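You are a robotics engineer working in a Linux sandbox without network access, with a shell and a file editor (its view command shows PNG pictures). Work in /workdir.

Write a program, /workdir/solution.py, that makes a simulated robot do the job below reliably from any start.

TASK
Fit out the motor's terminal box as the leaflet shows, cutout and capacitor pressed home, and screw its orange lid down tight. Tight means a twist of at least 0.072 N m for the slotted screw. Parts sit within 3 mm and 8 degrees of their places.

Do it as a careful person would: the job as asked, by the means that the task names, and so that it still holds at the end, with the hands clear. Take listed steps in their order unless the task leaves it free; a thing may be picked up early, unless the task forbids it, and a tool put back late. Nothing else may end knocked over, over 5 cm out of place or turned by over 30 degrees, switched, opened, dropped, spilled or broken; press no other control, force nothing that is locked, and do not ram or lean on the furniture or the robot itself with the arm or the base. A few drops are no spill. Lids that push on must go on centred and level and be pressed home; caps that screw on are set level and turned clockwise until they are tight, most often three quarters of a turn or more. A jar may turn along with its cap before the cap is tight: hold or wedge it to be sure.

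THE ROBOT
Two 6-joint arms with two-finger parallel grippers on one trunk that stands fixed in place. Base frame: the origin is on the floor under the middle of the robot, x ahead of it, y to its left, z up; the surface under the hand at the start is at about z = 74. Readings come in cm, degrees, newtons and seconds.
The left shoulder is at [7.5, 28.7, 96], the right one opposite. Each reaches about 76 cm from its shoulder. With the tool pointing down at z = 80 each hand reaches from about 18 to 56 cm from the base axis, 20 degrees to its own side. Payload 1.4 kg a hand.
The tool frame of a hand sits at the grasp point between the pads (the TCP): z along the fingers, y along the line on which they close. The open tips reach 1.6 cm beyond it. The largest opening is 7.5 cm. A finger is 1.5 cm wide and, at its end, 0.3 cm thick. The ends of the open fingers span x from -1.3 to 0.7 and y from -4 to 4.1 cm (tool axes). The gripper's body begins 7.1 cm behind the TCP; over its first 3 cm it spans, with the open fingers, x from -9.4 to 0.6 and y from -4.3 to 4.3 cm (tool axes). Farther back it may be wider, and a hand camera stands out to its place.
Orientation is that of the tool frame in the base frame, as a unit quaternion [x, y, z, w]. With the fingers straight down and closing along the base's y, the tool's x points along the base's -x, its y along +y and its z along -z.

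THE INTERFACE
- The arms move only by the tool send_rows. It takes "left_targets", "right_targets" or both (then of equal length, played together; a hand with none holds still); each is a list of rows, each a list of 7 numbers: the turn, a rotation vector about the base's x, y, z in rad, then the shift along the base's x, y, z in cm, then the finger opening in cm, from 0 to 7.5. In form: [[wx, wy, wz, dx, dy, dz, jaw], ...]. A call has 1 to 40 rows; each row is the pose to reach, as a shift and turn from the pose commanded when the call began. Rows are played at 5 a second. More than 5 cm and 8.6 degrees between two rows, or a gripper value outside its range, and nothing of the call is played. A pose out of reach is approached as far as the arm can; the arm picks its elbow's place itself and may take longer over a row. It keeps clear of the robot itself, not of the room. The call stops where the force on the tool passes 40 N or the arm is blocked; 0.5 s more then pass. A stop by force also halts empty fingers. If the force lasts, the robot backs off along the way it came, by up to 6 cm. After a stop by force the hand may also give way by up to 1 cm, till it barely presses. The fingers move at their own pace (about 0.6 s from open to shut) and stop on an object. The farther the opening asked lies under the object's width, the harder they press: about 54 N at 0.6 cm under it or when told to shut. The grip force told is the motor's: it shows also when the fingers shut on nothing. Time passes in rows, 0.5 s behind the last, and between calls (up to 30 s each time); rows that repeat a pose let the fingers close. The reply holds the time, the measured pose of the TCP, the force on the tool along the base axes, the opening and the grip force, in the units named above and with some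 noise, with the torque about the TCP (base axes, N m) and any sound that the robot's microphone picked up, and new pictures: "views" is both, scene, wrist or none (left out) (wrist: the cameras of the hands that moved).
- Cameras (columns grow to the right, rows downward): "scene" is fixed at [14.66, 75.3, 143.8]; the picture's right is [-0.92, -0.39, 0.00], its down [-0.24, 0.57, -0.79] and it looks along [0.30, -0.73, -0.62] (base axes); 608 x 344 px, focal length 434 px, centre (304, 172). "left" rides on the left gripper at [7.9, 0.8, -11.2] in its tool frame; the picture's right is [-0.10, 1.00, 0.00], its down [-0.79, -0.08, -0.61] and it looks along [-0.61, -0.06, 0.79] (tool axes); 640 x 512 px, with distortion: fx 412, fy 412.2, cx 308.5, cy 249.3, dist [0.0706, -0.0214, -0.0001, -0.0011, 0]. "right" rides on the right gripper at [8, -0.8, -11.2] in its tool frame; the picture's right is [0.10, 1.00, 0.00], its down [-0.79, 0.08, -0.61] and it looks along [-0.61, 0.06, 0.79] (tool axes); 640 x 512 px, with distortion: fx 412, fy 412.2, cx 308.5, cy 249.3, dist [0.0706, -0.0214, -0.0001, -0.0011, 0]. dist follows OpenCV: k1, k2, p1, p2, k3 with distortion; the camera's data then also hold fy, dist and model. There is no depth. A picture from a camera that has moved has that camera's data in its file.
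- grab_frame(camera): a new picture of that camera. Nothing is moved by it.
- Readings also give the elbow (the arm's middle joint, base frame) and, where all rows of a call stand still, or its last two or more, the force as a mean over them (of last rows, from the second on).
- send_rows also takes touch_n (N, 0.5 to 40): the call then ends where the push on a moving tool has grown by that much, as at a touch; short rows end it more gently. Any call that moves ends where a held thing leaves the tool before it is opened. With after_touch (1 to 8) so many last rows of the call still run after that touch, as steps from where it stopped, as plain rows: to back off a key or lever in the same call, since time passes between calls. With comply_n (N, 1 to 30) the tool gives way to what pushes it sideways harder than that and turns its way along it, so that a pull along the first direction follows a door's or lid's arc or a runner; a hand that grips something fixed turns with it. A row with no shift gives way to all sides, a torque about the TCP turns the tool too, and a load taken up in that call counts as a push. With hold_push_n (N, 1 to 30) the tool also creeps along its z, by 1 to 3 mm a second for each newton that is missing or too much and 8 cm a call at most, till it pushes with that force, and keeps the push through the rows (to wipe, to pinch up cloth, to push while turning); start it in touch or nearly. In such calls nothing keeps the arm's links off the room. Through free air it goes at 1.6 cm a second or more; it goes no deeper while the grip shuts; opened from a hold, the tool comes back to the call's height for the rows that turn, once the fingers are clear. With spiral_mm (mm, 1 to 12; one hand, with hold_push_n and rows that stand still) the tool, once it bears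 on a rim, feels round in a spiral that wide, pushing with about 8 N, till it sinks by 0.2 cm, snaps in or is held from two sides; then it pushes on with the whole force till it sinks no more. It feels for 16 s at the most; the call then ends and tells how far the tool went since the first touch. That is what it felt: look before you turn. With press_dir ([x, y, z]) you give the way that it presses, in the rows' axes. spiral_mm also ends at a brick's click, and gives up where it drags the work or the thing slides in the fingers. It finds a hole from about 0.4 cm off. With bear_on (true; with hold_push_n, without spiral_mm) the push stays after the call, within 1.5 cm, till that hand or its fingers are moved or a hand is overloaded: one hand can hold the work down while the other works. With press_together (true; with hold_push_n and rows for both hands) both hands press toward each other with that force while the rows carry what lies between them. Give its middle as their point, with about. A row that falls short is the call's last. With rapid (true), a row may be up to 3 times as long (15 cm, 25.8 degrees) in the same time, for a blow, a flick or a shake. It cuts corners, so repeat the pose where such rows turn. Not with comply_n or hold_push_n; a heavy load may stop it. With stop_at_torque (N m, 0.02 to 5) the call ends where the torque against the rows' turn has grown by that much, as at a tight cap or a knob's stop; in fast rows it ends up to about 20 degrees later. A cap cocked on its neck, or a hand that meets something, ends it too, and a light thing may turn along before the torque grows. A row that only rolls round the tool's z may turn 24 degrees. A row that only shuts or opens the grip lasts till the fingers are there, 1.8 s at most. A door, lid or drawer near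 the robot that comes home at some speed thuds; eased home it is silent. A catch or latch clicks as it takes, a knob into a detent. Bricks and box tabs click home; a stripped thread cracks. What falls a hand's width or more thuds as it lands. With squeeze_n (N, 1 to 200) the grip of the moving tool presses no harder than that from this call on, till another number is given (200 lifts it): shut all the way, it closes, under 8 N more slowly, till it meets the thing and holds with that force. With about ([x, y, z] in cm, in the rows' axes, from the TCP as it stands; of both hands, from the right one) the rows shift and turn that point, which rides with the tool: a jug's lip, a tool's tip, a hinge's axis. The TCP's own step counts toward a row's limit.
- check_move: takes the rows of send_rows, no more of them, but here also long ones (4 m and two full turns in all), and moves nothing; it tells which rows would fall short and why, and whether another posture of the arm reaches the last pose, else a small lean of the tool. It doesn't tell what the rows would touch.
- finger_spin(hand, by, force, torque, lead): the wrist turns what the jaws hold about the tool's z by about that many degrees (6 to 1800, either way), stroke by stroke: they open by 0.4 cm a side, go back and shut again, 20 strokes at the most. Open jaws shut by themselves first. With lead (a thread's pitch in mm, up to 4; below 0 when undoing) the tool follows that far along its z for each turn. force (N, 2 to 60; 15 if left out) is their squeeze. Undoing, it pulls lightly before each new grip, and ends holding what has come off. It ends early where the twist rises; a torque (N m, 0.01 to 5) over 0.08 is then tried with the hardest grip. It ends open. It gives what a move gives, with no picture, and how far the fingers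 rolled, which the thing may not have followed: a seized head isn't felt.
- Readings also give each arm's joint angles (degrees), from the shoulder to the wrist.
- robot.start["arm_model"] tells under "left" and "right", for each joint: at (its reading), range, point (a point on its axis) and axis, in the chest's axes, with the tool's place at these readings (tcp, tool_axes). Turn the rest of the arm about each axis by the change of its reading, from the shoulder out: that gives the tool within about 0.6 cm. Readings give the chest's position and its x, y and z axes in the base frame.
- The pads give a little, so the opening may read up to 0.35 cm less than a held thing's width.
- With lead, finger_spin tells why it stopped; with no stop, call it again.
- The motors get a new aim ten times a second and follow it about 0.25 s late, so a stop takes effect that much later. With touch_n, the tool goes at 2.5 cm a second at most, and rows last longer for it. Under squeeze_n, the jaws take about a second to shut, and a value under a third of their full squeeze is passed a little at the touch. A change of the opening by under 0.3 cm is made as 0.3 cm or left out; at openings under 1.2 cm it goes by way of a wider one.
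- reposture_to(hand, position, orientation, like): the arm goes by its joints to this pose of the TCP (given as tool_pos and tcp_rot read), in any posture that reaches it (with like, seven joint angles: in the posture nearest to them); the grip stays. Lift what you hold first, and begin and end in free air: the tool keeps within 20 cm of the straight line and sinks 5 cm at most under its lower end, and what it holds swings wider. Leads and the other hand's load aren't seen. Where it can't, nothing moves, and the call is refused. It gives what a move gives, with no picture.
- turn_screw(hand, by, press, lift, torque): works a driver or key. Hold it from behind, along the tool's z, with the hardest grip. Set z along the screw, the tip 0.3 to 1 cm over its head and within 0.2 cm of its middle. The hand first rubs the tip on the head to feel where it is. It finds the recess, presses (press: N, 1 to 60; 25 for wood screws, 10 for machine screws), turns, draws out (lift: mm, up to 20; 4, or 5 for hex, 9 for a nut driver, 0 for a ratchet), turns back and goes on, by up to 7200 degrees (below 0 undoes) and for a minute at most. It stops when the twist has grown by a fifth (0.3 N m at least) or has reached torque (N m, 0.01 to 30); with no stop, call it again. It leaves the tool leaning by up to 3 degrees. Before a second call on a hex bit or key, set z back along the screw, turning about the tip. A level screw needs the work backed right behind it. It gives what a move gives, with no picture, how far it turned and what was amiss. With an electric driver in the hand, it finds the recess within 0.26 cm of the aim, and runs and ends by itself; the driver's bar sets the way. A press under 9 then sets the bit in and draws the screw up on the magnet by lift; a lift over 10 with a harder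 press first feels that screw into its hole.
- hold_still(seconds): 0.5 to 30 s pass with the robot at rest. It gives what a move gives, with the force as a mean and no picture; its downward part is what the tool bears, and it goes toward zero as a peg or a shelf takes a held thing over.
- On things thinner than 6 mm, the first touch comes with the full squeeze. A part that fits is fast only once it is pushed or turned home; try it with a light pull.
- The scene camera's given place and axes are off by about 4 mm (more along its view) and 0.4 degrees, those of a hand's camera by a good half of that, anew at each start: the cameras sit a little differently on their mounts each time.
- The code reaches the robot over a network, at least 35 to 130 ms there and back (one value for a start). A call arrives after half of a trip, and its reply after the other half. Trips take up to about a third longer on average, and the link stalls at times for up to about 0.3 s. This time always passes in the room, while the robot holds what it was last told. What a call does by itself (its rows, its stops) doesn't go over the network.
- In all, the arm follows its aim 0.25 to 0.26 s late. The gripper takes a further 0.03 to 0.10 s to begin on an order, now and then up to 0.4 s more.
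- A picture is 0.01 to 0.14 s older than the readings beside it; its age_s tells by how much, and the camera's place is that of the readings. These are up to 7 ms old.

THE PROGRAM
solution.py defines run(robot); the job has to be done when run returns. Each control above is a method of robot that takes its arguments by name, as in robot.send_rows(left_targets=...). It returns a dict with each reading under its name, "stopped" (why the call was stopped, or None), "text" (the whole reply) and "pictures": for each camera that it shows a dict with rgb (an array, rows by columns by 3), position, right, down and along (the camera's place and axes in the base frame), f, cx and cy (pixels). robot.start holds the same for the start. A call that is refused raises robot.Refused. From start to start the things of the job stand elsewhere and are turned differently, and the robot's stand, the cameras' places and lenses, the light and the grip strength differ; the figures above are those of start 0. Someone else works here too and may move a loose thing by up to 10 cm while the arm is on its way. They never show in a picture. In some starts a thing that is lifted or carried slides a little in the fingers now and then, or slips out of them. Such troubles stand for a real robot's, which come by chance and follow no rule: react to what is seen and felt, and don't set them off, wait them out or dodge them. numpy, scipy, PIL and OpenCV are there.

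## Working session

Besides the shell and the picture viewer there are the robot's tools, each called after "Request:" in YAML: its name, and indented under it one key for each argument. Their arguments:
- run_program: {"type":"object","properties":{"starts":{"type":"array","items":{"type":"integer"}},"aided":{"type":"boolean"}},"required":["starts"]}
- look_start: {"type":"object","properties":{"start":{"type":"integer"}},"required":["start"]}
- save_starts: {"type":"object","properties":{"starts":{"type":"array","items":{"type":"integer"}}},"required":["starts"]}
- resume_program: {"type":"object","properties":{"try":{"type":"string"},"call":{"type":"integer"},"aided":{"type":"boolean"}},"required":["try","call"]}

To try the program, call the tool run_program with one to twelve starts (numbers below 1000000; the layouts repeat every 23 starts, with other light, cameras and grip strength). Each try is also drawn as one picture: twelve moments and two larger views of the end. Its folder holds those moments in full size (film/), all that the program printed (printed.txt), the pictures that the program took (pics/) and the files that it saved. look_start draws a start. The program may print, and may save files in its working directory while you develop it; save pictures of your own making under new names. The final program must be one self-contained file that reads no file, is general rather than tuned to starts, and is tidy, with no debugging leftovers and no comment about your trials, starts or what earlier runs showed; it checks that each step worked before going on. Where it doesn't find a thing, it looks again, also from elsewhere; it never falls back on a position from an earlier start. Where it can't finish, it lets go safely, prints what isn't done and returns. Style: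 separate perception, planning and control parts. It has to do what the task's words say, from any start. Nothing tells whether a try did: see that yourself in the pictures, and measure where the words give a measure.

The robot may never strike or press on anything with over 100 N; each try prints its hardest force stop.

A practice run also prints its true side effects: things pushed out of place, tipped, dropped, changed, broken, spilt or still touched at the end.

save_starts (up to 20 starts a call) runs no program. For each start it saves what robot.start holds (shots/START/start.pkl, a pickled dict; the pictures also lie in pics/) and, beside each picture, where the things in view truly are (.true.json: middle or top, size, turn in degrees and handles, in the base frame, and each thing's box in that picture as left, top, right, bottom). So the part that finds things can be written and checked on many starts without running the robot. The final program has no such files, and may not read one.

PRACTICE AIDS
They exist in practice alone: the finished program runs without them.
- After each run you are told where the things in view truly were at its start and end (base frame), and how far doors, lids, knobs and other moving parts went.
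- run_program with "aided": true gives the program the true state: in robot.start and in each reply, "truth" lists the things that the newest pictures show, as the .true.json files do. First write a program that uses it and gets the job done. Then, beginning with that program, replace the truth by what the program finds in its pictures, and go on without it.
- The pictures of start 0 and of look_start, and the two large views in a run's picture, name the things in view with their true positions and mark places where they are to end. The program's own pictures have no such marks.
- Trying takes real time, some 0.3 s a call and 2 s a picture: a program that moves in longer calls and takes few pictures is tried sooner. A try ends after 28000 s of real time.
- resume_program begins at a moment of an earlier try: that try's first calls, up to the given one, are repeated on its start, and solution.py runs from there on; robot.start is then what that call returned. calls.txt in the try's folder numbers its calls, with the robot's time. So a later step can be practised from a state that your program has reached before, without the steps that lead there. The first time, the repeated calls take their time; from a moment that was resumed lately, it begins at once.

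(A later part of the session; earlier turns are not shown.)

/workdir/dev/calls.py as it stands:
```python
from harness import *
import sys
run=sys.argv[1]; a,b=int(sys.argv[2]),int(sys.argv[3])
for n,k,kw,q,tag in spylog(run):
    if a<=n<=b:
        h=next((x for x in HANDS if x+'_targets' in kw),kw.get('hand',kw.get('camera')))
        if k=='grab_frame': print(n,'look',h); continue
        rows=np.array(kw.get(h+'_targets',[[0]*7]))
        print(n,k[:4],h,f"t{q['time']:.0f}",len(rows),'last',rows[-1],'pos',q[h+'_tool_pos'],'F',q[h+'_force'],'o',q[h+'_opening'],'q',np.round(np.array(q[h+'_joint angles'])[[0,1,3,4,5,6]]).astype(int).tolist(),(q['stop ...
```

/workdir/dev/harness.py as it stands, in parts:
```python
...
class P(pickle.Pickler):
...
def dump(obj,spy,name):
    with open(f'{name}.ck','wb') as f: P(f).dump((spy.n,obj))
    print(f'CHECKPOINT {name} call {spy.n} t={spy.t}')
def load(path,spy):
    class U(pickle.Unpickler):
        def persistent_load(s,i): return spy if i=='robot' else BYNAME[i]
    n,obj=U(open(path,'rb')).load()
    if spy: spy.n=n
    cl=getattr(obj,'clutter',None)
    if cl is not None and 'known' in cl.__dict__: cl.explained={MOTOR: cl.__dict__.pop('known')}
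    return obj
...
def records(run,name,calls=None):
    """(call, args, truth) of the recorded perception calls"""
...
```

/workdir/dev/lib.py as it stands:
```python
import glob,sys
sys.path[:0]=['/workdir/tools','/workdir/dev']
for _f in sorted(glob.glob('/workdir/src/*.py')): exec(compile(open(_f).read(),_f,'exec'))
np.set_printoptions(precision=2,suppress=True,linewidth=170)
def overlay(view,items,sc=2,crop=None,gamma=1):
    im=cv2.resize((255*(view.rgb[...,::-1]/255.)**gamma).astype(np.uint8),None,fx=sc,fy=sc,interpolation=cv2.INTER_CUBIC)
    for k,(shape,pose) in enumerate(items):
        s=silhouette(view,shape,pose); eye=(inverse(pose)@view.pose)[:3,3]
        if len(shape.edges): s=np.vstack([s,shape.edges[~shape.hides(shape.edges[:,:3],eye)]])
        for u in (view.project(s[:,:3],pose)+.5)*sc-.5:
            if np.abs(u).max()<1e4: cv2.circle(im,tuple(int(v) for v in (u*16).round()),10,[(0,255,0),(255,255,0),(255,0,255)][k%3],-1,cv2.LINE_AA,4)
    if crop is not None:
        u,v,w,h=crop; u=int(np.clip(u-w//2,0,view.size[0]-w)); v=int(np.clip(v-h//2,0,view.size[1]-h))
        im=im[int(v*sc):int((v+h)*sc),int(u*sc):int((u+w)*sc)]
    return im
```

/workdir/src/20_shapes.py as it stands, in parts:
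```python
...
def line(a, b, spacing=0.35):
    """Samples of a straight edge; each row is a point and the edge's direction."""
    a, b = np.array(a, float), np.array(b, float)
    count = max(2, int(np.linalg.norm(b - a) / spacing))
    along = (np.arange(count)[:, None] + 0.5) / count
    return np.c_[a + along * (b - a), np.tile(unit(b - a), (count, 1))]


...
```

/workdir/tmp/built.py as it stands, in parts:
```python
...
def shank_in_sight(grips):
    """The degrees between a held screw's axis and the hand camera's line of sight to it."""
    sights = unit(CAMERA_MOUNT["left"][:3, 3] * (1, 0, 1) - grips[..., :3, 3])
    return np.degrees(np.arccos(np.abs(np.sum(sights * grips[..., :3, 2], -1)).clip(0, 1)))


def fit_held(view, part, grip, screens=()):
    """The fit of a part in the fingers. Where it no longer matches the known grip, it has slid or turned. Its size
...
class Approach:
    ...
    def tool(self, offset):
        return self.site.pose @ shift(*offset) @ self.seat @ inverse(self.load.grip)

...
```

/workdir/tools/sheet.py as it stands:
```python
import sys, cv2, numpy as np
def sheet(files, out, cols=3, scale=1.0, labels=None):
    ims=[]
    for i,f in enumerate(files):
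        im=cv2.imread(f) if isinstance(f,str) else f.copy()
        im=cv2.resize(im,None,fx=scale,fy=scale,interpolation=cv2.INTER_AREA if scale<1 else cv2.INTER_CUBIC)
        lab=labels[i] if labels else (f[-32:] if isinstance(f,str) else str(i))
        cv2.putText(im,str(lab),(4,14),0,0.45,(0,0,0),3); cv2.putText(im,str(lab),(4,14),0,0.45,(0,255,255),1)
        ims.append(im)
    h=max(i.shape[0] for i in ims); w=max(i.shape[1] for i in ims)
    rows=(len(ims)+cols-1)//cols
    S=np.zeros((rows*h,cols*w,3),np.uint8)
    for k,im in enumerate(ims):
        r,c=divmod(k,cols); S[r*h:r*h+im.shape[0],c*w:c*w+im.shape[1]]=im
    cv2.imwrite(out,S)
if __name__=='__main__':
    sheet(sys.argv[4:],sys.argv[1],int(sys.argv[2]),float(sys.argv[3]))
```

```bash
cd /workdir/dev; for s in 23 26 27 28 29 32 33 35 36 39 42; do echo "== $s"; awk '/fit the capacitor/{f=1} /fit the grommet/{f=0} f' ../runs/063_start$s/log.txt | grep " aim \|seated\|picked" | tail -n 4 | cut -c1-170 | grep -v "^$" | tail -n 3; done; grep -n "def capacitor_shape" -A10 ../src/20_shapes.py; grep -n "def cutout_shape" -A8 ../src/20_shapes.py;  grep -n "^FINGER" -A2 ../src/20_shapes.py
```

```text
== 23
  261 aim [-0.04  0.    0.03] off [-0.02  0.31  0.41] site 0.91 part 0.96 [0.22 1.02] (0.8, 0.3, 0.0, 1, 0.0)
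  263 aim [-0.04  0.    0.03] off [-0.09 -0.06  0.34] site 0.87 part 0.96 [0.22 1.02] (0.7, 0.0, -0.1, 1, 0.0)
[268 t=474] seated [ 0.31  0.3  -0.07 -0.04 -0.05  0.02] [(0.8, 0.0, -0.4, 0, 0.0)]
== 26
  312 aim 0 off [-0.18 -0.39  1.74] site 0.93 part 1.00 [0.19 0.94] (0.6, -0.4, 1.3, 2, -1.0)
  314 aim 0 off [-0.    0.08  0.74] site 0.94 part 1.00 [0.19 0.93] (0.8, 0.0, 0.3, 2, 0.0)
[319 t=631] seated [ 0.6  -1.14 -0.91 -0.03 -0.03  0.06] [(0.8, 0.0, -0.4, 6, -1.0)]
== 27
  205 aim [0.01 0.05 0.06] off [ 0.06 -0.08  0.4 ] site 0.90 part 1.00 [0.05 0.99] (0.8, 0.0, 0.0, 0, 0.0)
[210 t=358] seated [ 0.14  0.19 -0.17 -0.05 -0.32 -0.02] [(0.7, 0.0, -0.4, 0, 0.0)]
[212 t=362] seated [ 0.07  1.27 -0.03 -0.06 -0.03  0.02] [(0.7, 0.0, -0.4, 0, 0.0)]
== 28
[376 t=810] seated [-0.38 -0.11  1.05 -0.03 -0.35  0.01] [(0.8, -0.3, -0.4, 0, 1.0)]
[378 t=814] seated [-0.23  0.81  1.   -0.03 -0.35  0.03] [(0.8, -0.3, -0.4, 0, 1.0)]
[380 t=819] seated [-0.49  0.43  0.87 -0.06 -0.34  0.05] [(0.8, -0.3, -0.4, 0, 1.0)]
== 29
  173 aim [ 0.04  0.   -0.02] off [-0.06 -0.23  1.78] site 0.91 part 0.99 [-0.08  1.21] (0.8, -0.3, 1.4, 1, 0.0)
  175 aim [ 0.04  0.   -0.02] off [-0.    0.02  0.39] site 0.92 part 1.00 [-0.08  1.21] (0.8, -0.1, 0.0, 1, 0.0)
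[180 t=328] seated [-0.14  0.48  0.15 -0.06 -0.1  -0.04] [(0.8, -0.1, -0.4, 0, 0.0)]
== 32
  182 aim [ 0.04 -0.01 -0.02] off [-0.39  0.08  1.5 ] site 0.89 part 0.97 [0.17 1.05] (0.5, 0.2, 1.2, 2, 0.0)
  184 aim [ 0.04 -0.01 -0.02] off [0.03 0.04 0.28] site 0.89 part 1.00 [0.17 1.04] (0.9, 0.1, 0.0, 2, 0.0)
[189 t=320] seated [ 0.06 -0.36 -0.    0.    0.12 -0.03] [(0.8, 0.2, -0.4, 0, 0.0)]
== 33
  166 aim [-0.04  0.    0.04] off [-0.3  -0.    1.65] site 0.89 part 0.97 [0.29 1.05] (0.4, 0.0, 1.3, 1, 0.0)
  168 aim [-0.04  0.    0.04] off [ 0.02 -0.07  0.71] site 0.91 part 0.97 [0.29 1.05] (0.7, 0.0, 0.3, 1, 0.0)
[173 t=302] seated [-0.03  0.93  0.2   0.02 -0.02  0.03] [(0.8, 0.0, -0.4, 14, 0.0)]
== 35
  178 aim [-0.01  0.04  0.01] off [ 0.02 -0.33  2.  ] site 0.94 part 0.99 [-0.13  1.07] (0.9, -0.3, 1.6, 1, -1.0)
  180 aim [-0.01  0.04  0.01] off [-0.03  0.    0.79] site 0.90 part 0.99 [-0.12  1.07] (0.8, 0.1, 0.4, 1, -1.0)
[185 t=337] seated [-0.19  0.83  0.04  0.06  0.03 -0.04] [(0.9, 0.0, -0.4, 22, 0.0)]
== 36
  232 aim [-0.02 -0.01  0.01] off [0.05 0.18 0.7 ] site 0.93 part 0.99 [0.21 0.96] (0.8, 0.2, 0.3, 1, 0.0)
  234 aim [-0.02 -0.01  0.01] off [-0.09 -0.    0.47] site 0.92 part 1.00 [0.21 0.97] (0.7, 0.0, 0.1, 1, 0.0)
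[239 t=409] seated [ 0.33 -1.65  0.04 -0.07  0.02  0.03] [(0.8, 0.0, -0.4, 4, 0.0)]
== 39
  155 aim [ 0.02 -0.01 -0.05] off [0.18 0.12 1.19] site 0.91 part 0.96 [-0.21  1.08] (0.8, 0.2, 0.7, 1, 0.0)
  157 aim [ 0.02 -0.01 -0.05] off [-0.21 -0.05  0.99] site 0.94 part 0.95 [-0.2   1.07] (0.6, 0.1, 0.5, 0, 0.0)
[162 t=294] seated [-0.18  0.23 -0.75  0.01  0.01 -0.02] [(0.8, 0.1, -0.4, 22, -1.0)]
== 42
  161 aim [-0.04  0.    0.03] off [-0.21 -0.08  1.78] site 0.71 part 1.00 [0.11 0.95] (0.4, -0.2, 1.2, 1, -1.0)
  163 aim [-0.04  0.    0.03] off [ 0.31 -0.02  0.7 ] site 0.77 part 0.99 [0.11 0.95] (0.9, -0.1, 0.1, 0, 0.0)
[168 t=285] seated [-0.05 -0.6  -0.76  0.02 -0.04 -0.04] [(0.8, 0.0, -0.4, 22, -1.0)]
168:def capacitor_shape():
169-    body = rod(1, (0, 0, 0), (-2.91, 1.28), (-2.65, 1.53), (2.66, 1.53), (2.91, 1.31), sides=48)
170-    return Shape([body], [circle(0, 0, -2.92, 1.245, 48)[:, [0, 2, 1, 3, 5, 4]]], 0.12)
171-
172-
173-LID_PLATE, LID_TOP, LID_LIP, HOOD_X, HOOD_Y = 0.4, 3.06, 0.4, 2.86, 4.575
174-
175-
176-def lid_shape():
177-    hood = np.maximum(brick(HOOD_X, HOOD_Y, LID_TOP, 0.45)[0], (-9, -9, 0))
178-    edges = [circle(x, y, LID_PLATE, 0.283, 16) for x, y, _ in HOLES]
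155:def cutout_shape():
156-    pins = [rod(2, (0, y, 0), (-1.25, 0.11), (-1.21, 0.145), (-0.65, 0.145), sides=12) for y in (-0.5, 0.5)]
157-    body, edges = brick(0.775, 0.993, 0.65, 0.07)
158-    return Shape([body] + pins, [edges], 0.1)
159-
160-
161-def grommet_shape():
162-    flanges = [cuboid(-1.05, 1.05, s * 0.2, s * 0.7, -0.94, 0.94) for s in (-1, 1)]
163-    core = [cuboid(-0.71, 0.71, -0.2, 0.2, -0.64, 0.94), rod(1, (0, 0, 0.15), (-0.8, 0.5), (0.8, 0.5))]
124:FINGER = np.array([(1.5, -0.52, 0.57, 0.25), (0.1, -1.85, 0.6, 0.49), (-1.3, -3.06, 0.6, 0.75), (-5.0, -5.7, 0.6, 2.3)])
125:FINGER_ROOT = np.array([FINGER[-1], (-7.1, -9.2, 0.7, 2.7)])
126-TIP_Z, FULL_OPENING = FINGER[0, 0], 7.5
127-CAMERA_MOUNT = {
```

```bash
cd /workdir/dev; cat > t8.py <<'EOF'
from harness import *
for s in (33,35,39,42,32,26):
    run=f'063_start{s}'; out=[]
    for n,a,t in records(run,'find_seated'):
        if a[1] in (GROMMET,CAPACITOR): out.append((n,[(x['centre'],x['tilt'],x['yaw']) for x in t if 'capac' in x['name']]))
    print(s,out)
    if s==35:
        for n,a,t in records(run,'find_seated'):
            if a[1] in (GROMMET,CAPACITOR): cv2.imwrite(f'/workdir/tmp/c_{a[1].name[:3]}.png',a[0].rgb[...,::-1])
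EOF
python t8.py; grep -h " aim " ../runs/063_start28/log.txt | tail -4 | cut -c1-150; python ../tools/sheet.py ../tmp/a.png 2 1 ../tmp/c_cap.png ../tmp/c_gro.png
```

```text
33 [(173, [([51.3, 0.0, 88.2], 14, -90.0)]), (227, [([51.3, 0.0, 88.2], 18, -90.0)])]
35 [(185, [([51.4, 0.0, 88.2], 22, -90.0)]), (244, [([51.3, 0.0, 88.2], 22, -90.0)])]
39 [(162, [([43.4, -29.2, 88.2], 22, -136.0)]), (217, [([43.3, -29.2, 88.2], 26, -135.0)])]
42 [(168, [([56.3, 5.0, 88.2], 22, -91.0)]), (217, [([56.3, 5.0, 88.2], 21, -91.0)])]
32 [(189, [([51.3, -4.8, 88.2], 0, -90.0)]), (235, [([51.3, -5.0, 88.2], 1, -90.0)])]
26 [(319, [([51.3, 20.0, 88.2], 6, -91.0)]), (386, [([51.3, 20.0, 88.2], 4, -90.0)])]
  363 aim [-0.  0.  0.] off [ 0.12 -0.27  3.03] site 0.96 part 0.88 [-0.05  1.09] (0.9, -0.3, 2.6, 1, 0.0)
  365 aim [-0.  0.  0.] off [-0.01 -0.34  2.08] site 0.90 part 0.85 [-0.04  1.07] (0.8, -0.3, 1.6, 2, 0.0)
  367 aim [-0.  0.  0.] off [ 0.05 -0.12  1.95] site 0.92 part 0.86 [-0.03  1.05] (0.8, -0.2, 1.5, 1, 0.0)
  369 aim [-0.  0.  0.] off [-0.06 -0.06  0.69] site 0.93 part 0.90 [-0.04  1.07] (0.8, -0.1, 0.3, 1, 0.0)
```

View /workdir/tmp/a.png

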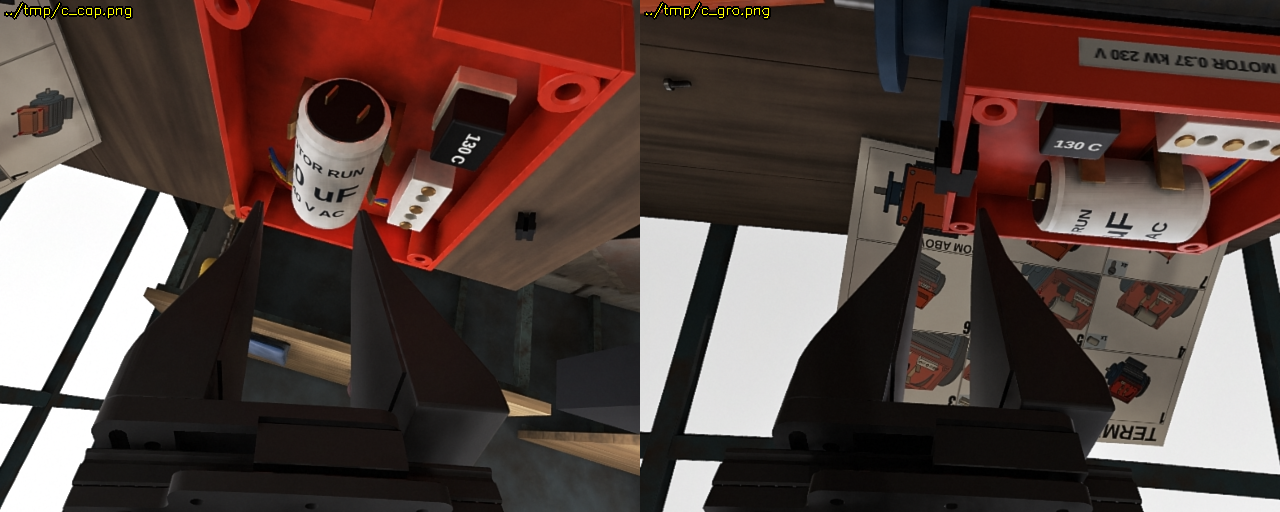

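```bash
cd /workdir/dev; for s in 29 32; do echo "== $s"; awk '/set screw 1/{f=1} /tighten the/{f=0} f' ../runs/063_start$s/log.txt | grep -v " aim \|bear\| hold \|CHECKPOINT\|Trying\|grip change" | cut -c1-170; done
```

```text
== 29
[262 t=450] ===== set screw 1
[265 t=457] PLAN screw [ 50.16 -38.08] rest 0 score 0.76 right stop [32.45 -9.06] lean -9 cost 14.9  true ([49.9, -37.8, 74.4], 79, 154.0)
 again [-0.01  0.34 -0.14  0.28]
  tips [0.7  0.13 1.01]
  tips [0.05 0.07 1.11]
picked screw right w0.92 lean -8/-9 cost 14.9 [ 0.07 -0.    1.25] [0.12 0.02 1.16] 0.73
[284 t=496] put down [32.78 -9.01]
[286 t=499] PLAN screw [32.64 -8.85] rest 0 score 1.00 left final lean -21 cost 10.0  true ([33.0, -9.8, 74.3], 80, -6.0)
 again [-0.17 -0.16  0.59 -1.15]
  tips [0.19 0.35 1.15]
  tips [-0.33  0.    1.35]
picked screw left w0.92 lean -20/60 cost 10.0 [-0.24 -0.    1.33] [-0.33  0.03  1.32] 0.77
[314 t=558] seated [-0.32 -0.36  0.09 -0.11  0.04 -0.19] [(-4.3, -5.5, 0.4, 0, -57.0)]
[314 t=558] ===== set screw 2
[316 t=563] PLAN screw [39.89  1.96] rest 0 score 0.70 left stop [30.45 16.94] lean 4 cost 14.1  true ([39.7, 1.9, 74.3], 80, 167.0)
 again [-0.68  0.13 -0.06 -0.04]
  tips [-0.02  0.06  1.07]
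  tips [-0.25 -0.01  1.06]
picked screw left w0.92 lean 4/4 cost 14.1 [-0.26 -0.    1.26] [-0.28  0.02  1.05] 0.77
[334 t=600] put down [30.49 16.92]
[336 t=603] PLAN screw [30.47 17.19] rest 0 score 1.00 right final lean -21 cost 10.0  true ([30.9, 17.8, 74.3], 80, 5.0)
 again [ 0.26 -0.3  -0.17 -0.83]
  tips [0.14 0.3  1.17]
  tips [-0.34 -0.03  1.36]
picked screw right w0.92 lean -20/60 cost 10.0 [-0.24 -0.    1.33] [-0.35 -0.02  1.32] 0.77
[362 t=650] seated [ 0.49 -0.1   0.09 -0.09  0.02 -0.13] [(-4.3, 5.5, 0.4, 0, -126.0), (-4.3, -5.5, 0.4, 0, -57.0)]
[362 t=650] ===== set screw 3
[364 t=656] PLAN screw [ 36.11 -23.65] rest 0 score 0.69 right final lean 36 cost 11.8  true ([36.4, -24.4, 74.4], 79, -72.0)
 again [ 0.02  0.37  0.07 -0.02]
  tips [-0.18  0.06  1.19]
  tips [-0.06 -0.09  1.27]
picked screw right w0.92 lean 35/-45 cost 11.8 [ 0.02 -0.    1.37] [ 0.   -0.05  1.32] 0.77
[388 t=689] seated [-0.92 -3.15 -0.16  0.03  0.01 -0.05] [(4.3, -5.5, 0.4, 0, -69.0), (-4.3, 5.5, 0.4, 0, -126.0), (-4.3, -5.5, 0.4, 0, -57.0)]
[388 t=689] ===== set screw 4
[390 t=694] PLAN screw [65.1 -5.1] rest 0 score 0.55 right stop [ 30.45 -41.06] lean 38 cost 10.8 ASKEW tilt 20 yaw 32 o 3.5 true ([65.0, -5.3, 74.4], 79, -126.0)
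 again [-0.26  0.08 -0.15  0.23]
  tips [-0.03 -0.93  1.72]
  tips [-0.36 -0.31  1.76]
[402 t=719] TROUBLE the fingers did not close on the screw as they should
[412 t=746] LOST screw [65.19 -4.74] ([67.7, -5.7, 74.3], 80, 156.0)
[414 t=750] stock [('screw', [68.0, -5.0])]
[419 t=767] PLAN none screw [68.01 -5.42]
[421 t=770] PLAN screw [68.01 -5.42] rest 0 score 0.61 right stop [32.45 -7.06] lean 37 cost 11.7 ASKEW tilt 33 yaw 33 o 3.5 true ([67.7, -5.7, 74.3], 80, 156.0)
 again [ 0.38  0.08 -0.01  0.06]
  tips [ 0.19 -0.98  1.89]
  tips [-0.18 -0.39  2.17]
  tips [-0.09 -0.52  2.11]
[434 t=792] TROUBLE the fingers did not close on the screw as they should
[441 t=807] LOST screw [67.96 -5.18] ([69.1, -6.1, 74.3], 80, -27.0)
[444 t=816] stock []
[446 t=819] stock []
[451 t=836] stock []
[489 t=913] stock [('screw', [69.0, -6.0])]
[494 t=926] LOST screw [69.07 -5.73] ([69.1, -6.1, 74.3], 80, -27.0)
[496 t=928] stock []
[501 t=943] stock []
[506 t=960] stock []
[543 t=1038] stock []
[543 t=1038] TROUBLE no screw was found
== 32
[267 t=445] ===== set screw 1
[269 t=450] PLAN screw [34.89 -4.79] rest 0 score 0.86 right final lean -21 cost 10.0  true ([35.6, -4.7, 74.3], 80, 110.0)
 again [-0.42  0.06  0.25 -0.42]
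  tips [0.13 0.12 1.17]
  tips [-0.18 -0.1   1.3 ]
picked screw right w0.92 lean -20/60 cost 10.0 [-0.24 -0.    1.33] [-0.23 -0.01  1.32] 0.78
[293 t=492] seated [ 0.14 -0.87  0.34  0.76 -0.08 -0.15] [(-4.2, -4.6, 0.0, 0, -23.0)]
[295 t=495] seated [-1.53  0.36  0.3   0.83 -0.04 -0.27] [(-4.2, -4.6, -0.1, 1, -22.0)]
[297 t=498] seated None [(-4.2, -4.6, -0.1, 1, -22.0)]
[299 t=502] seated [ 0.88  1.12  0.11  0.58  0.16 -0.08] [(-4.2, -4.6, -0.1, 1, -22.0)]
[299 t=502] TROUBLE the screw is not in its place
[303 t=508] PLAN screw [ 34.87 -28.8 ] rest 0 score 0.83 right final lean -21 cost 10.0  true ([35.3, -28.5, 74.3], 80, 126.0)
 again [-0.16  0.28  0.19 -0.25]
  tips [-0.11  0.11  1.27]
  tips [-0.13 -0.13  1.28]
picked screw right w0.92 lean -20/60 cost 10.0 [-0.24 -0.    1.33] [-0.18 -0.03  1.29] 0.74
[327 t=551] seated [ 0.6  -0.43  0.37  0.01  0.03 -0.1 ] [(-4.1, -4.6, -0.1, 1, -23.0), (-4.3, -5.5, 0.4, 0, -11.0)]
[327 t=551] ===== set screw 2
[331 t=565] PLAN screw [40.23  9.16] rest 0 score 0.82 left final lean -21 cost 12.2  true ([40.5, 8.2, 74.4], 79, -101.0)
 again [ 0.19 -0.01 -0.42 -0.89]
  tips [ 0.26 -0.05  1.13]
  tips [-0.29  0.03  1.34]
picked screw left w0.92 lean -20/60 cost 12.2 [-0.24 -0.    1.33] [-0.31  0.04  1.33] 0.78
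[363 t=623] seated [-0.13 -0.19  0.21  0.18  0.18 -0.08] [(-4.1, -4.7, -0.1, 1, -23.0), (-4.2, 5.6, 0.4, 17, -85.0), (-4.3, -5.5, 0.4, 0, -11.0)]
[363 t=623] ===== set screw 3
[368 t=638] PLAN screw [ 64.   -14.01] rest 0 score 0.77 right stop [32.34  6.95] lean -43 cost 12.1 ASKEW tilt 37 yaw 37 o 2.1 true ([63.8, -13.8, 74.4], 79, 144.0)
 again [ 0.39  0.25  0.24 -0.04]
  tips [ 0.74 -0.39  1.57]
  tips [ 0.12 -0.49  1.76]
  tips [ 0.38 -0.48  1.65]
[381 t=663] TROUBLE the fingers did not close on the screw as they should
[387 t=672] PLAN screw [ 64.26 -11.75] rest 0 score 0.77 right stop [36.34 12.95] lean -29 cost 4.1 ASKEW tilt -6 yaw 5 o 2.1 true ([63.9, -11.8, 74.3], 80, -96.0)
 again [0.14 0.57 0.5  0.57]
  tips [0.88 0.15 0.93]
  tips [ 0.46 -0.07  1.19]
picked screw right w0.92 lean -29/-29 cost 4.1 [0.33 0.05 1.24] [ 0.31 -0.    1.19] 0.78
[406 t=708] put down [36.59 13.04]
[409 t=713] PLAN screw [36.37 13.08] rest 0 score 1.00 left stop [32.34  6.95] lean 1 cost 14.1  true ([36.5, 12.2, 74.3], 80, -66.0)
 again [-0.21  0.32 -0.67 -0.31]
  tips [0.1  0.22 1.05]
  tips [0.04 0.03 1.05]
picked screw left w0.92 lean 1/1 cost 14.1 [ 0.06 -0.    1.28] [ 0.11 -0.02  1.09] 0.78
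[430 t=758] put down [32.6   7.01]
[432 t=760] PLAN screw [32.46  6.83] rest 0 score 1.00 right final lean -21 cost 10.0  true ([32.9, 7.8, 74.3], 80, 118.0)
 again [-0.24 -0.36 -0.57 -0.88]
  tips [ 0.26 -0.08  1.13]
  tips [-0.32 -0.07  1.35]
  tips [-0.29 -0.16  1.34]
picked screw right w0.92 lean -20/60 cost 10.0 [-0.24 -0.    1.33] [-0.33  0.    1.36] 0.78
[461 t=813] seated [ 0.08 -1.92  0.24  0.    0.05 -0.23] [(-4.1, -4.7, -0.1, 1, -22.0), (4.3, -5.5, 0.4, 0, 22.0), (-4.3, -5.5, 0.4, 0, -11.0)]
[461 t=813] ===== set screw 4
```

```bash
cd /workdir/dev; for s in 32 27 35 39; do echo "== $s"; grep -B9 "TROUBLE the screw is not in its place" ../runs/063_start$s/log.txt | grep -v "seated None" | cut -c1-175; done
```

```text
== 32
  grip change [ 0. 15.  0.] [ 0.01 -0.01 -0.02] goal
  282 aim [ 0.04 -0.01 -0.02] off [-0.14  0.06  3.01] site 0.95 part 1.00 [-0.23  1.32] (-4.5, -5.4, 2.8, 14, 23.0)
  284 aim [ 0.04 -0.01 -0.02] off [0.01 0.08 2.22] site 0.93 part 1.00 [-0.23  1.32] (-4.4, -5.4, 1.9, 13, 23.0)
  286 aim [ 0.04 -0.01 -0.02] off [ 0.1  -0.4   1.87] site 0.90 part 0.95 [-0.23  1.32] (-4.3, -5.9, 1.8, 13, 22.0)
  288 aim [ 0.04 -0.01 -0.02] off [0.07 0.14 0.8 ] site 0.89 part 0.93 [-0.24  1.31] (-4.3, -5.4, 0.7, 13, 22.0)
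[293 t=492] seated [ 0.14 -0.87  0.34  0.76 -0.08 -0.15] [(-4.2, -4.6, 0.0, 0, -23.0)]
[295 t=495] seated [-1.53  0.36  0.3   0.83 -0.04 -0.27] [(-4.2, -4.6, -0.1, 1, -22.0)]
[299 t=502] seated [ 0.88  1.12  0.11  0.58  0.16 -0.08] [(-4.2, -4.6, -0.1, 1, -22.0)]
[299 t=502] TROUBLE the screw is not in its place
== 27
  grip change [ -1. -19.   0.] [0.14 0.03 0.06] goal
  453 aim [ 0.01 -0.    0.01] off [-0.18  0.28  3.24] site 0.94 part 0.90 [0.18 1.43] (-4.3, 5.5, 0.4, 0, -102.0)
  455 aim [ 0.01 -0.    0.01] off [0.13 0.01 2.36] site 0.97 part 0.86 [0.18 1.44] (-4.3, 5.5, 0.4, 0, -102.0)
  457 aim [ 0.01 -0.    0.01] off [-0.21 -0.35  1.61] site 0.96 part 0.94 [0.19 1.44] (-4.3, 5.5, 0.4, 0, -102.0)
  459 aim [ 0.01 -0.    0.01] off [ 0.14 -0.1   0.56] site 0.90 part 0.82 [0.19 1.44] (-4.3, 5.5, 0.4, 0, -102.0)
[464 t=825] seated [-3.4   3.04  0.12  0.29  0.11 -0.02] [(4.5, 5.4, 0.4, 19, -59.0), (-4.3, -5.5, 0.4, 0, -111.0), (4.3, -5.5, 0.4, 0, 29.0), (-4.3, 5.5, 0.4, 0, -102.0)]
[467 t=831] seated [-0.26 -0.38  0.28 -0.07 -0.39 -0.08] [(4.1, 5.4, 0.4, 19, -73.0), (-4.3, 5.5, 0.4, 0, -102.0)]
[469 t=833] seated [ 0.68 -0.27 -0.21 -0.14 -0.27 -0.09] [(4.1, 5.4, 0.4, 19, -73.0), (-4.3, -5.5, 0.4, 0, -111.0), (-4.3, 5.5, 0.4, 0, -102.0)]
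[472 t=840] seated [ 0.25  0.17  0.19 -0.43 -0.72 -0.61] [(4.1, 5.4, 0.4, 19, -73.0), (4.3, -5.5, 0.4, 0, 29.0)]
[472 t=840] TROUBLE the screw is not in its place
== 35
  525 aim [-0.   -0.02  0.02] off [-0.06 -0.11  1.81] site 0.95 part 0.81 [0.37 1.56] (4.3, 5.3, 1.7, 18, -168.0)
  527 aim [-0.   -0.02  0.02] off [-1.27  0.66  1.39] site 0.92 part 0.92 [0.37 1.56] (3.1, 6.0, 1.3, 25, -168.0)
  529 aim [-0.   -0.02  0.02] off [-0.9   0.17  1.65] site 0.88 part 0.81 [0.07 1.38] (3.3, 5.7, 1.3, 25, -168.0)
  531 aim [-0.07  0.12  0.13] off [-1.46  0.73  1.44] site 0.86 part 0.82 [0.07 1.38] (2.7, 6.3, 1.1, 28, -169.0)
  533 aim [-0.07  0.12  0.13] off [-1.05  1.38  0.21] site 0.86 part 0.91 [0.35 1.55] (3.3, 6.7, 0.1, 27, -168.0)
[538 t=1006] seated [-0.42  0.42 -0.07 -0.42  0.12 -0.5 ] [(-4.3, -5.5, 0.4, 0, 19.0), (-4.3, 5.5, 0.4, 0, -165.0)]
[544 t=1017] seated [ 0.15 -0.05 -0.01 -0.61  0.35 -0.22] [(4.3, -5.5, 0.4, 0, 18.0), (-4.3, 5.5, 0.4, 0, -165.0)]
[544 t=1017] TROUBLE the screw is not in its place
== 39
  grip change [-0. 16. -0.] [-0.02  0.01 -0.02] goal
  336 aim [ 0.02  0.   -0.06] off [0.08 0.24 3.08] site 0.71 part 0.95 [-0.28  1.31] (4.3, -5.2, 2.7, 14, 16.0)
  338 aim [ 0.02  0.   -0.06] off [-0.    0.13  2.13] site 0.62 part 0.89 [-0.28  1.31] (4.2, -5.4, 1.7, 14, 15.0)
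  340 aim [ 0.02  0.   -0.06] off [ 0.27 -0.13  1.94] site 0.75 part 1.00 [-0.28  1.31] (4.5, -5.6, 1.6, 14, 15.0)
  342 aim [ 0.02  0.   -0.06] off [0.07 0.17 0.96] site 0.85 part 0.85 [-0.28  1.31] (4.3, -5.4, 0.6, 13, 15.0)
[347 t=610] seated [-0.34 -0.91 -0.24  0.75 -0.12 -0.15] [(-4.2, -5.4, 0.4, 0, -111.0), (4.5, -4.6, -0.1, 1, 13.0)]
[349 t=612] seated [-1.21  0.06 -0.04  0.82 -0.09 -0.19] [(-4.2, -5.4, 0.4, 0, -111.0), (4.5, -4.6, -0.1, 1, 13.0)]
[351 t=614] seated [-0.13 -0.67  0.14  0.51 -0.37  0.  ] [(-4.2, -5.4, 0.4, 0, -111.0), (4.5, -4.6, -0.1, 1, 13.0)]
[353 t=618] seated [-2.35  2.61 -0.16  0.37  0.05  0.04] [(-4.2, -5.4, 0.4, 0, -111.0), (4.5, -4.6, -0.1, 1, 13.0)]
[353 t=618] TROUBLE the screw is not in its place
```

```bash
cd /workdir/dev; python calls.py 063_start32 285 293 | cut -c1-190;  python calls.py 063_start39 341 347 | cut -c1-190; cd ../runs; ls 063_start32/2[789]*.jpg 063_start39/3[34]*.jpg | tr '\n' ' '; python ../tools/sheet.py ../tmp/a.png 5 0.9 063_start32/27[89]_held.jpg 063_start32/282_slotted.jpg 063_start32/288_slotted.jpg 063_start32/293_seated.jpg 063_start32/295_seated.jpg 063_start39/33?_held.jpg 063_start39/336_slotted.jpg 063_start39/342_slotted.jpg 063_start39/347_seated.jpg 063_start39/349_seated.jpg
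```

```text
285 send right t484 10 last [ 0.    0.    0.   -0.04 -0.06 -0.34  0.  ] pos [45.45, -10.73, 91.89] F [-0.2, -0.4, 1.2] o 0.78 q [7, 30, 98, 42, 47, 95]  
286 look right
287 send right t488 14 last [ 0.   -0.   -0.   -0.13  0.4  -1.12  0.  ] pos [45.42, -10.2, 90.85] F [0.0, -0.3, 1.0] o 0.78 q [8, 31, 100, 39, 48, 96]  
288 look right
289 send right t489 1 last [-0.   -0.01 -0.    0.17 -0.05  0.21  0.  ] pos [45.48, -10.26, 90.83] F [-0.7, 0.6, -0.2] o 0.78 q [7, 31, 99, 39, 48, 96]  
290 send right t490 1 last [0.   0.   0.   0.   0.   0.   1.62] pos [45.46, -10.19, 90.84] F [0.0, 0.1, -0.5] o 1.67 q [8, 31, 99, 39, 48, 96]  {'squeeze_n': 200}
291 send right t491 3 last [-0.    0.   -0.    0.05  0.01  2.09  1.62] pos [45.53, -10.23, 92.6] F [3.4, -0.2, 0.4] o 1.67 q [8, 30, 97, 43, 48, 96]  
292 send right t492 2 last [0.   0.   0.   0.   0.   0.   1.62] pos [45.51, -10.2, 92.57] F [0.8, 1.1, -0.2] o 1.67 q [8, 30, 97, 43, 48, 96]  
293 look right
341 send right t605 14 last [ 0.   -0.   -0.   -0.11  0.27 -1.34  0.  ] pos [40.84, -36.01, 91.1] F [0.9, 0.5, 1.3] o 0.76 q [-34, 11, 129, 27, 48, 103]  
342 look right
343 send right t606 1 last [-0.   -0.01  0.    0.24 -0.12  0.31  0.  ] pos [40.91, -35.99, 91.13] F [-0.3, 0.1, 1.1] o 0.76 q [-34, 11, 129, 27, 48, 103]  
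344 send right t607 1 last [0.   0.   0.   0.   0.   0.   1.62] pos [40.94, -35.96, 91.14] F [0.0, -0.1, -0.2] o 1.65 q [-34, 11, 129, 27, 48, 103]  {'squeeze_n': 200}
345 send right t608 3 last [-0.   -0.   -0.    0.11  0.04  2.15  1.62] pos [40.85, -35.87, 92.94] F [0.2, 0.3, 0.1] o 1.65 q [-33, 8, 127, 32, 48, 103]  
346 send right t610 2 last [0.   0.   0.   0.   0.   0.   1.62] pos [40.85, -35.87, 92.94] F [0.0, 0.4, -0.6] o 1.65 q [-33, 8, 127, 32, 48, 103]  
347 look right
063_start32/271_pre.jpg 063_start32/273_tips.jpg 063_start32/275_tips.jpg 063_start32/279_held.jpg 063_start32/282_slotted.jpg 063_start32/284_slotted.jpg 063_start32/286_slotted.jpg 063_start32/288_slotted.jpg 063_start32/293_seated.jpg 063_start32/295_seated.jpg 063_start32/297_seated.jpg 063_start32/299_seated.jpg 063_start32/299_trouble.jpg 063_start39/333_held.jpg 063_start39/336_slotted.jpg 063_start39/338_slotted.jpg 063_start39/340_slotted.jpg 063_start39/342_slotted.jpg 063_start39/347_seated.jpg 063_start39/349_seated.jpg 
```

View /workdir/tmp/a.png

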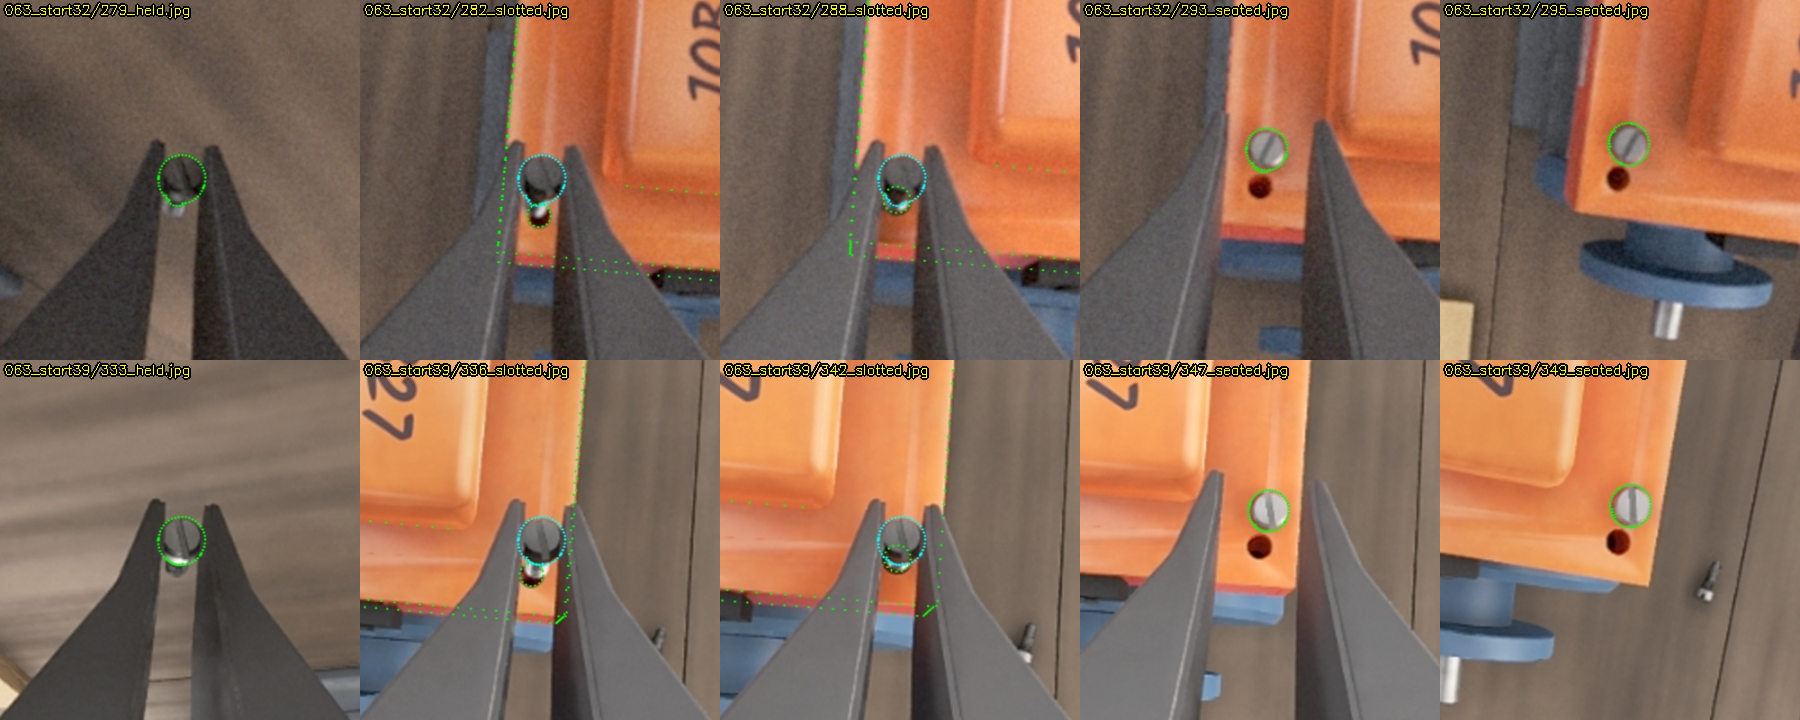

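```bash
cd /workdir/dev; cat > heldset.py <<'EOF'
from harness import *
def tilt(P): return np.degrees(np.arccos(P[2,2]))
def build(prefixes,out):
    D=[]
    for run in sorted(os.listdir('/workdir/runs')):
        if run[:3] in prefixes and os.path.exists(f'/workdir/runs/{run}/records.pkl'):
            seen=set()
            for n,a,t in records(run,'fit_held'):
                if a[1] is not SCREW or n in seen: continue
                seen.add(n); v,part,grip=a[:3]; P=v.tool@grip
                ts=[x for x in t or [] if 'slotted' in x['name'] and np.linalg.norm(np.array(x['centre'])-P[:3,3])<3]
                if not ts: continue
                x=min(ts,key=lambda x:np.linalg.norm(np.array(x['centre'])-P[:3,3]))
                D.append((run,n,x['tilt'],x['yaw'],len(a)>3))
    pickle.dump(D,open(out,'wb')); return D
if __name__=='__main__':
    D=build(('063','062','061'),'/workdir/tmp/heldset.pkl'); print(len(D))
    for run in sorted({d[0] for d in D}):
        want={d[1]:d for d in D if d[0]==run and not d[4]}; line=[]
        for n,a,t in records(run,'fit_held',want):
            if n not in want: continue
            d=want.pop(n); v,part,grip=a[:3]; f=fit_held(*a)
            line.append(f'{n}:s{shank_in_sight(grip):.0f} {tilt(v.tool@grip)-d[2]:+.0f}/{tilt(f.pose)-d[2]:+.0f}')
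        print(run,' '.join(line))
EOF
python heldset.py; sed -n '/^def screw_shape/,/^$/p;/^HEAD_RADIUS/p;/^HEAD =/p' ../src/20_shapes.py; sed -n '/^class Fit/,/^def best_shift/p' ../src/30_vision.py
```

```text
280
062_start1 
063_start23 
063_start26 
063_start27 
063_start29 
063_start32 
063_start33 
063_start35 
063_start36 
063_start39 
HEAD_RADIUS, HEAD_HEIGHT, SHANK_RADIUS, SHANK_LENGTH = 0.46, 0.33, 0.25, 1.46
def screw_shape():
    head = rod(2, (0, 0, 0), (0, HEAD_RADIUS), (HEAD_HEIGHT - 0.05, HEAD_RADIUS), (HEAD_HEIGHT, HEAD_RADIUS - 0.05))
    shank = rod(2, (0, 0, 0), (-SHANK_LENGTH, 0.19), (0.07 - SHANK_LENGTH, SHANK_RADIUS), (0, SHANK_RADIUS))
    return Shape([head, shank], [], 0.07)

HEAD = Shape(screw_shape().solids[:1], [], 0.06)
class Fit:
    """A shape's pose, with what the picture told about it (an information matrix in the shape's axes)."""

    def __init__(self, pose, information=np.zeros((6, 6)), share=0.0, count=0):
        self.pose, self.information, self.share, self.count = pose, information, share, count


def belief(turn, place):
    """An information matrix from uncertainties about three axes (degrees) and along them (cm)."""
    return np.diag(1 / np.r_[np.radians(np.broadcast_to(turn, 3)), np.broadcast_to(place, 3)] ** 2)


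def visible_edges(view, shape, pose, inner, screens):
    """The samples of a shape's edges that no other shape hides, and which of them are on its contour."""
    samples = silhouette(view, shape, pose)
    contour = len(samples)
    if inner and len(shape.edges):
        eye = (inverse(pose) @ view.pose)[:3, 3]
        samples = np.vstack([samples, shape.edges[~shape.hides(shape.edges[:, :3], eye)]])
    visible = np.ones(len(samples), bool)
    for screen, where in screens:
        into = inverse(where)
        visible &= ~screen.hides(apply(into @ pose, samples[:, :3]), (into @ view.pose)[:3, 3], -0.1)
    return samples[visible], np.flatnonzero(visible) < contour


def fit_shape(view, shape, pose, prior, reaches, region=None, covered=None, anchor=None, screens=()):
    """Moves a shape till its edges lie on the picture's, or its contour on that of a region map. As light
    spills over a contour, this may lie a fraction of a pixel too far in or out all round."""
    anchor = pose if anchor is None else anchor
    image = view.image if region is None else region
    result = Fit(pose)
    for reach in reaches:
        samples, contour = visible_edges(view, shape, pose, region is None, screens)
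        pixels, normals = pixels_and_normals(view, samples, pose)
        usable = view.sees(pixels)
        if covered is not None:
            usable &= ~view.lookup(covered, pixels)
        if usable.sum() < 8:
            return Fit(pose)
        points, contour, pixels, normals = samples[usable, :3], contour[usable], pixels[usable], normals[usable]
        offset, strength = find_edges(image, pixels, normals, reach)
        found, scale = pixels + offset[:, None] * normals, max(0.5, reach / 4)
        for _ in range(4):
            now = view.project(points, pose)
            miss = np.sum((found - now) * normals, 1)
            nudged = [view.project(points, pose @ from_twist(step)) for step in 1e-3 * np.eye(6)]
            slope = np.stack([np.sum((n - now) * normals, 1) for n in nudged], 1) * 1e3
            weight = (strength > 5) * np.minimum(strength / 15, 1) / (1 + (miss / scale) ** 2) / (2 * scale) ** 2
            spill = weight * contour / np.sqrt(weight @ contour + 1 / 0.25**2)
            information = slope.T @ (slope * weight[:, None]) - np.outer(spill @ slope, spill @ slope)
            pull = slope.T @ (weight * miss - spill * (spill @ miss)) - prior @ twist(inverse(anchor) @ pose)
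            pose = pose @ from_twist(np.linalg.solve(information + prior, pull))
        good = (strength > 5) & (np.abs(miss) < 2 * scale)
        result = Fit(pose, information, good.mean(), int(good.sum()))
    return result


def redness(view):
    """A soft map of the box's red and the lid's orange."""
    red, green, blue = np.moveaxis(view.image, 2, 0)
    return np.clip(((red - (green + blue) / 2) / (red + 15) - 0.33) / 0.12, 0, 1)


def moved_in_picture(view, pose, pixels):
    """A pose moved across the line of sight by so many pixels."""
    here = view.project(pose[None, :3, 3])
    before, after = view.rays(np.vstack([here, here + pixels]))
    return frame(pose[:3, :3], pose[:3, 3] + (after - before) * np.linalg.norm(pose[:3, 3] - view.pose[:3, 3]))


@functools.lru_cache(maxsize=2)
def edge_maps(view):
    """For eight directions of the normal, how clear an edge there is near each pixel of a half-sized picture."""
    small = cv2.resize(view.image, None, fx=0.5, fy=0.5, interpolation=cv2.INTER_AREA)
    across, down = (cv2.Sobel(small, -1, *order) / 4 for order in ((1, 0), (0, 1)))
    slopes = np.array([np.linalg.norm(across * np.cos(a) + down * np.sin(a), axis=2) for a in np.arange(8) * np.pi / 8])
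    clear = np.sqrt(np.clip(slopes - np.roll(slopes, 4, 0) - 3, 0, 60)).astype(np.float32)
    clear[:, grown(view.blind, 2)[::2, ::2]] = 1.5
    return np.array([cv2.GaussianBlur(layer, (0, 0), 1.0) for layer in clear])


def best_shift(view, shape, pose, reach, screens=()):
```

```bash
cd /workdir/dev; cat > t8.py <<'EOF'
from heldset import *
D=pickle.load(open('/workdir/tmp/heldset.pkl','rb'))
for run in sorted({d[0] for d in D}):
    want={d[1]:d for d in D if d[0]==run}; line=[]
    for n,a,t in records(run,'fit_held',set(want)):
        if n not in want or len(a[3]): continue
        d=want.pop(n); v,part,grip=a[:3]; f=fit_held(*a)
        line.append(f'{n}:s{shank_in_sight(grip):.0f} {tilt(v.tool@grip)-d[2]:+.0f}/{tilt(f.pose)-d[2]:+.0f}')
    print(run,'  '.join(line))
EOF
python t8.py; sed -n '/^def best_shift/,$p' ../src/30_vision.py
```

```text
062_start1 363:s12 +2/+2  396:s13 +1/+1  435:s8 +2/+2  469:s46 +2/-5  472:s40 -5/-5  489:s13 +2/+2
063_start23 386:s27 +2/-11  412:s77 +2/+1  443:s17 +2/+2  479:s62 +1/+2  481:s61 +2/+2  504:s77 +3/+2
063_start26 437:s77 +1/+1  496:s27 +2/+0  527:s77 +2/-12  556:s13 +1/+1
063_start27 315:s78 +3/-13  343:s27 +2/-5  375:s77 +2/+2  423:s56 +1/-1  426:s55 -1/-9  450:s77 +1/-18
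063_start29 276:s57 +1/+19  279:s39 +19/+18  300:s27 +1/+1  326:s51 +1/-5  329:s45 -5/-5  348:s27 +2/-3  374:s77 +2/-7
063_start32 279:s27 +2/-13  313:s27 +2/-3  344:s27 +2/-1  401:s38 +1/+3  422:s67 +1/+6  425:s63 +6/+6  447:s27 +2/-13
063_start33 275:s27 +1/-0  321:s33 +1/+6  324:s29 +6/+6  344:s27 +1/-5  379:s51 +1/-13  382:s37 -12/-12  399:s27 +2/-3  432:s67 +1/+2  435:s67 +2/-21  457:s77 +2/+2
063_start35 321:s47 +1/-7  338:s31 +1/-0  366:s27 +1/-1  404:s67 +2/+2  406:s67 +2/+2  462:s27 +2/-15  494:s71 +1/-6  498:s64 -6/-6  518:s77 +1/-12
063_start36 337:s53 +1/+2  340:s52 +2/+4  360:s27 +1/-2  393:s27 +2/-5  430:s27 +2/-2  462:s68 +2/+3  479:s62 +1/+1  482:s62 +1/+2  502:s77 +1/-14
063_start39 255:s67 +2/+2  258:s67 +1/+1  276:s27 +1/-1  305:s27 +1/-5  333:s27 +1/-14  368:s61 +1/-7  371:s52 -7/-7  388:s27 +2/-2
def best_shift(view, shape, pose, reach, screens=()):
    """The pose moved by up to reach cm across the line of sight to where the shape's edges match best."""
    pad = int(reach * view.focal[0] / np.linalg.norm(pose[:3, 3] - view.pose[:3, 3]) / 2) + 1
    maps = np.pad(edge_maps(view), ((0, 0), (pad, pad), (pad, pad)), constant_values=1.5)
    pixels, normals = pixels_and_normals(view, visible_edges(view, shape, pose, True, screens)[0], pose)
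    layers = np.round(np.arctan2(normals[:, 1], normals[:, 0]) * 8 / np.pi).astype(int) % 8
    score, inside = np.zeros((2 * pad + 1,) * 2), view.inside(pixels)
    for (column, row), layer in zip((pixels[inside] / 2 + 0.25).astype(int), layers[inside]):
        score += maps[layer, row : row + 2 * pad + 1, column : column + 2 * pad + 1]
    return moved_in_picture(view, pose, 2 * (np.array(cv2.minMaxLoc(score)[3]) - pad))
```

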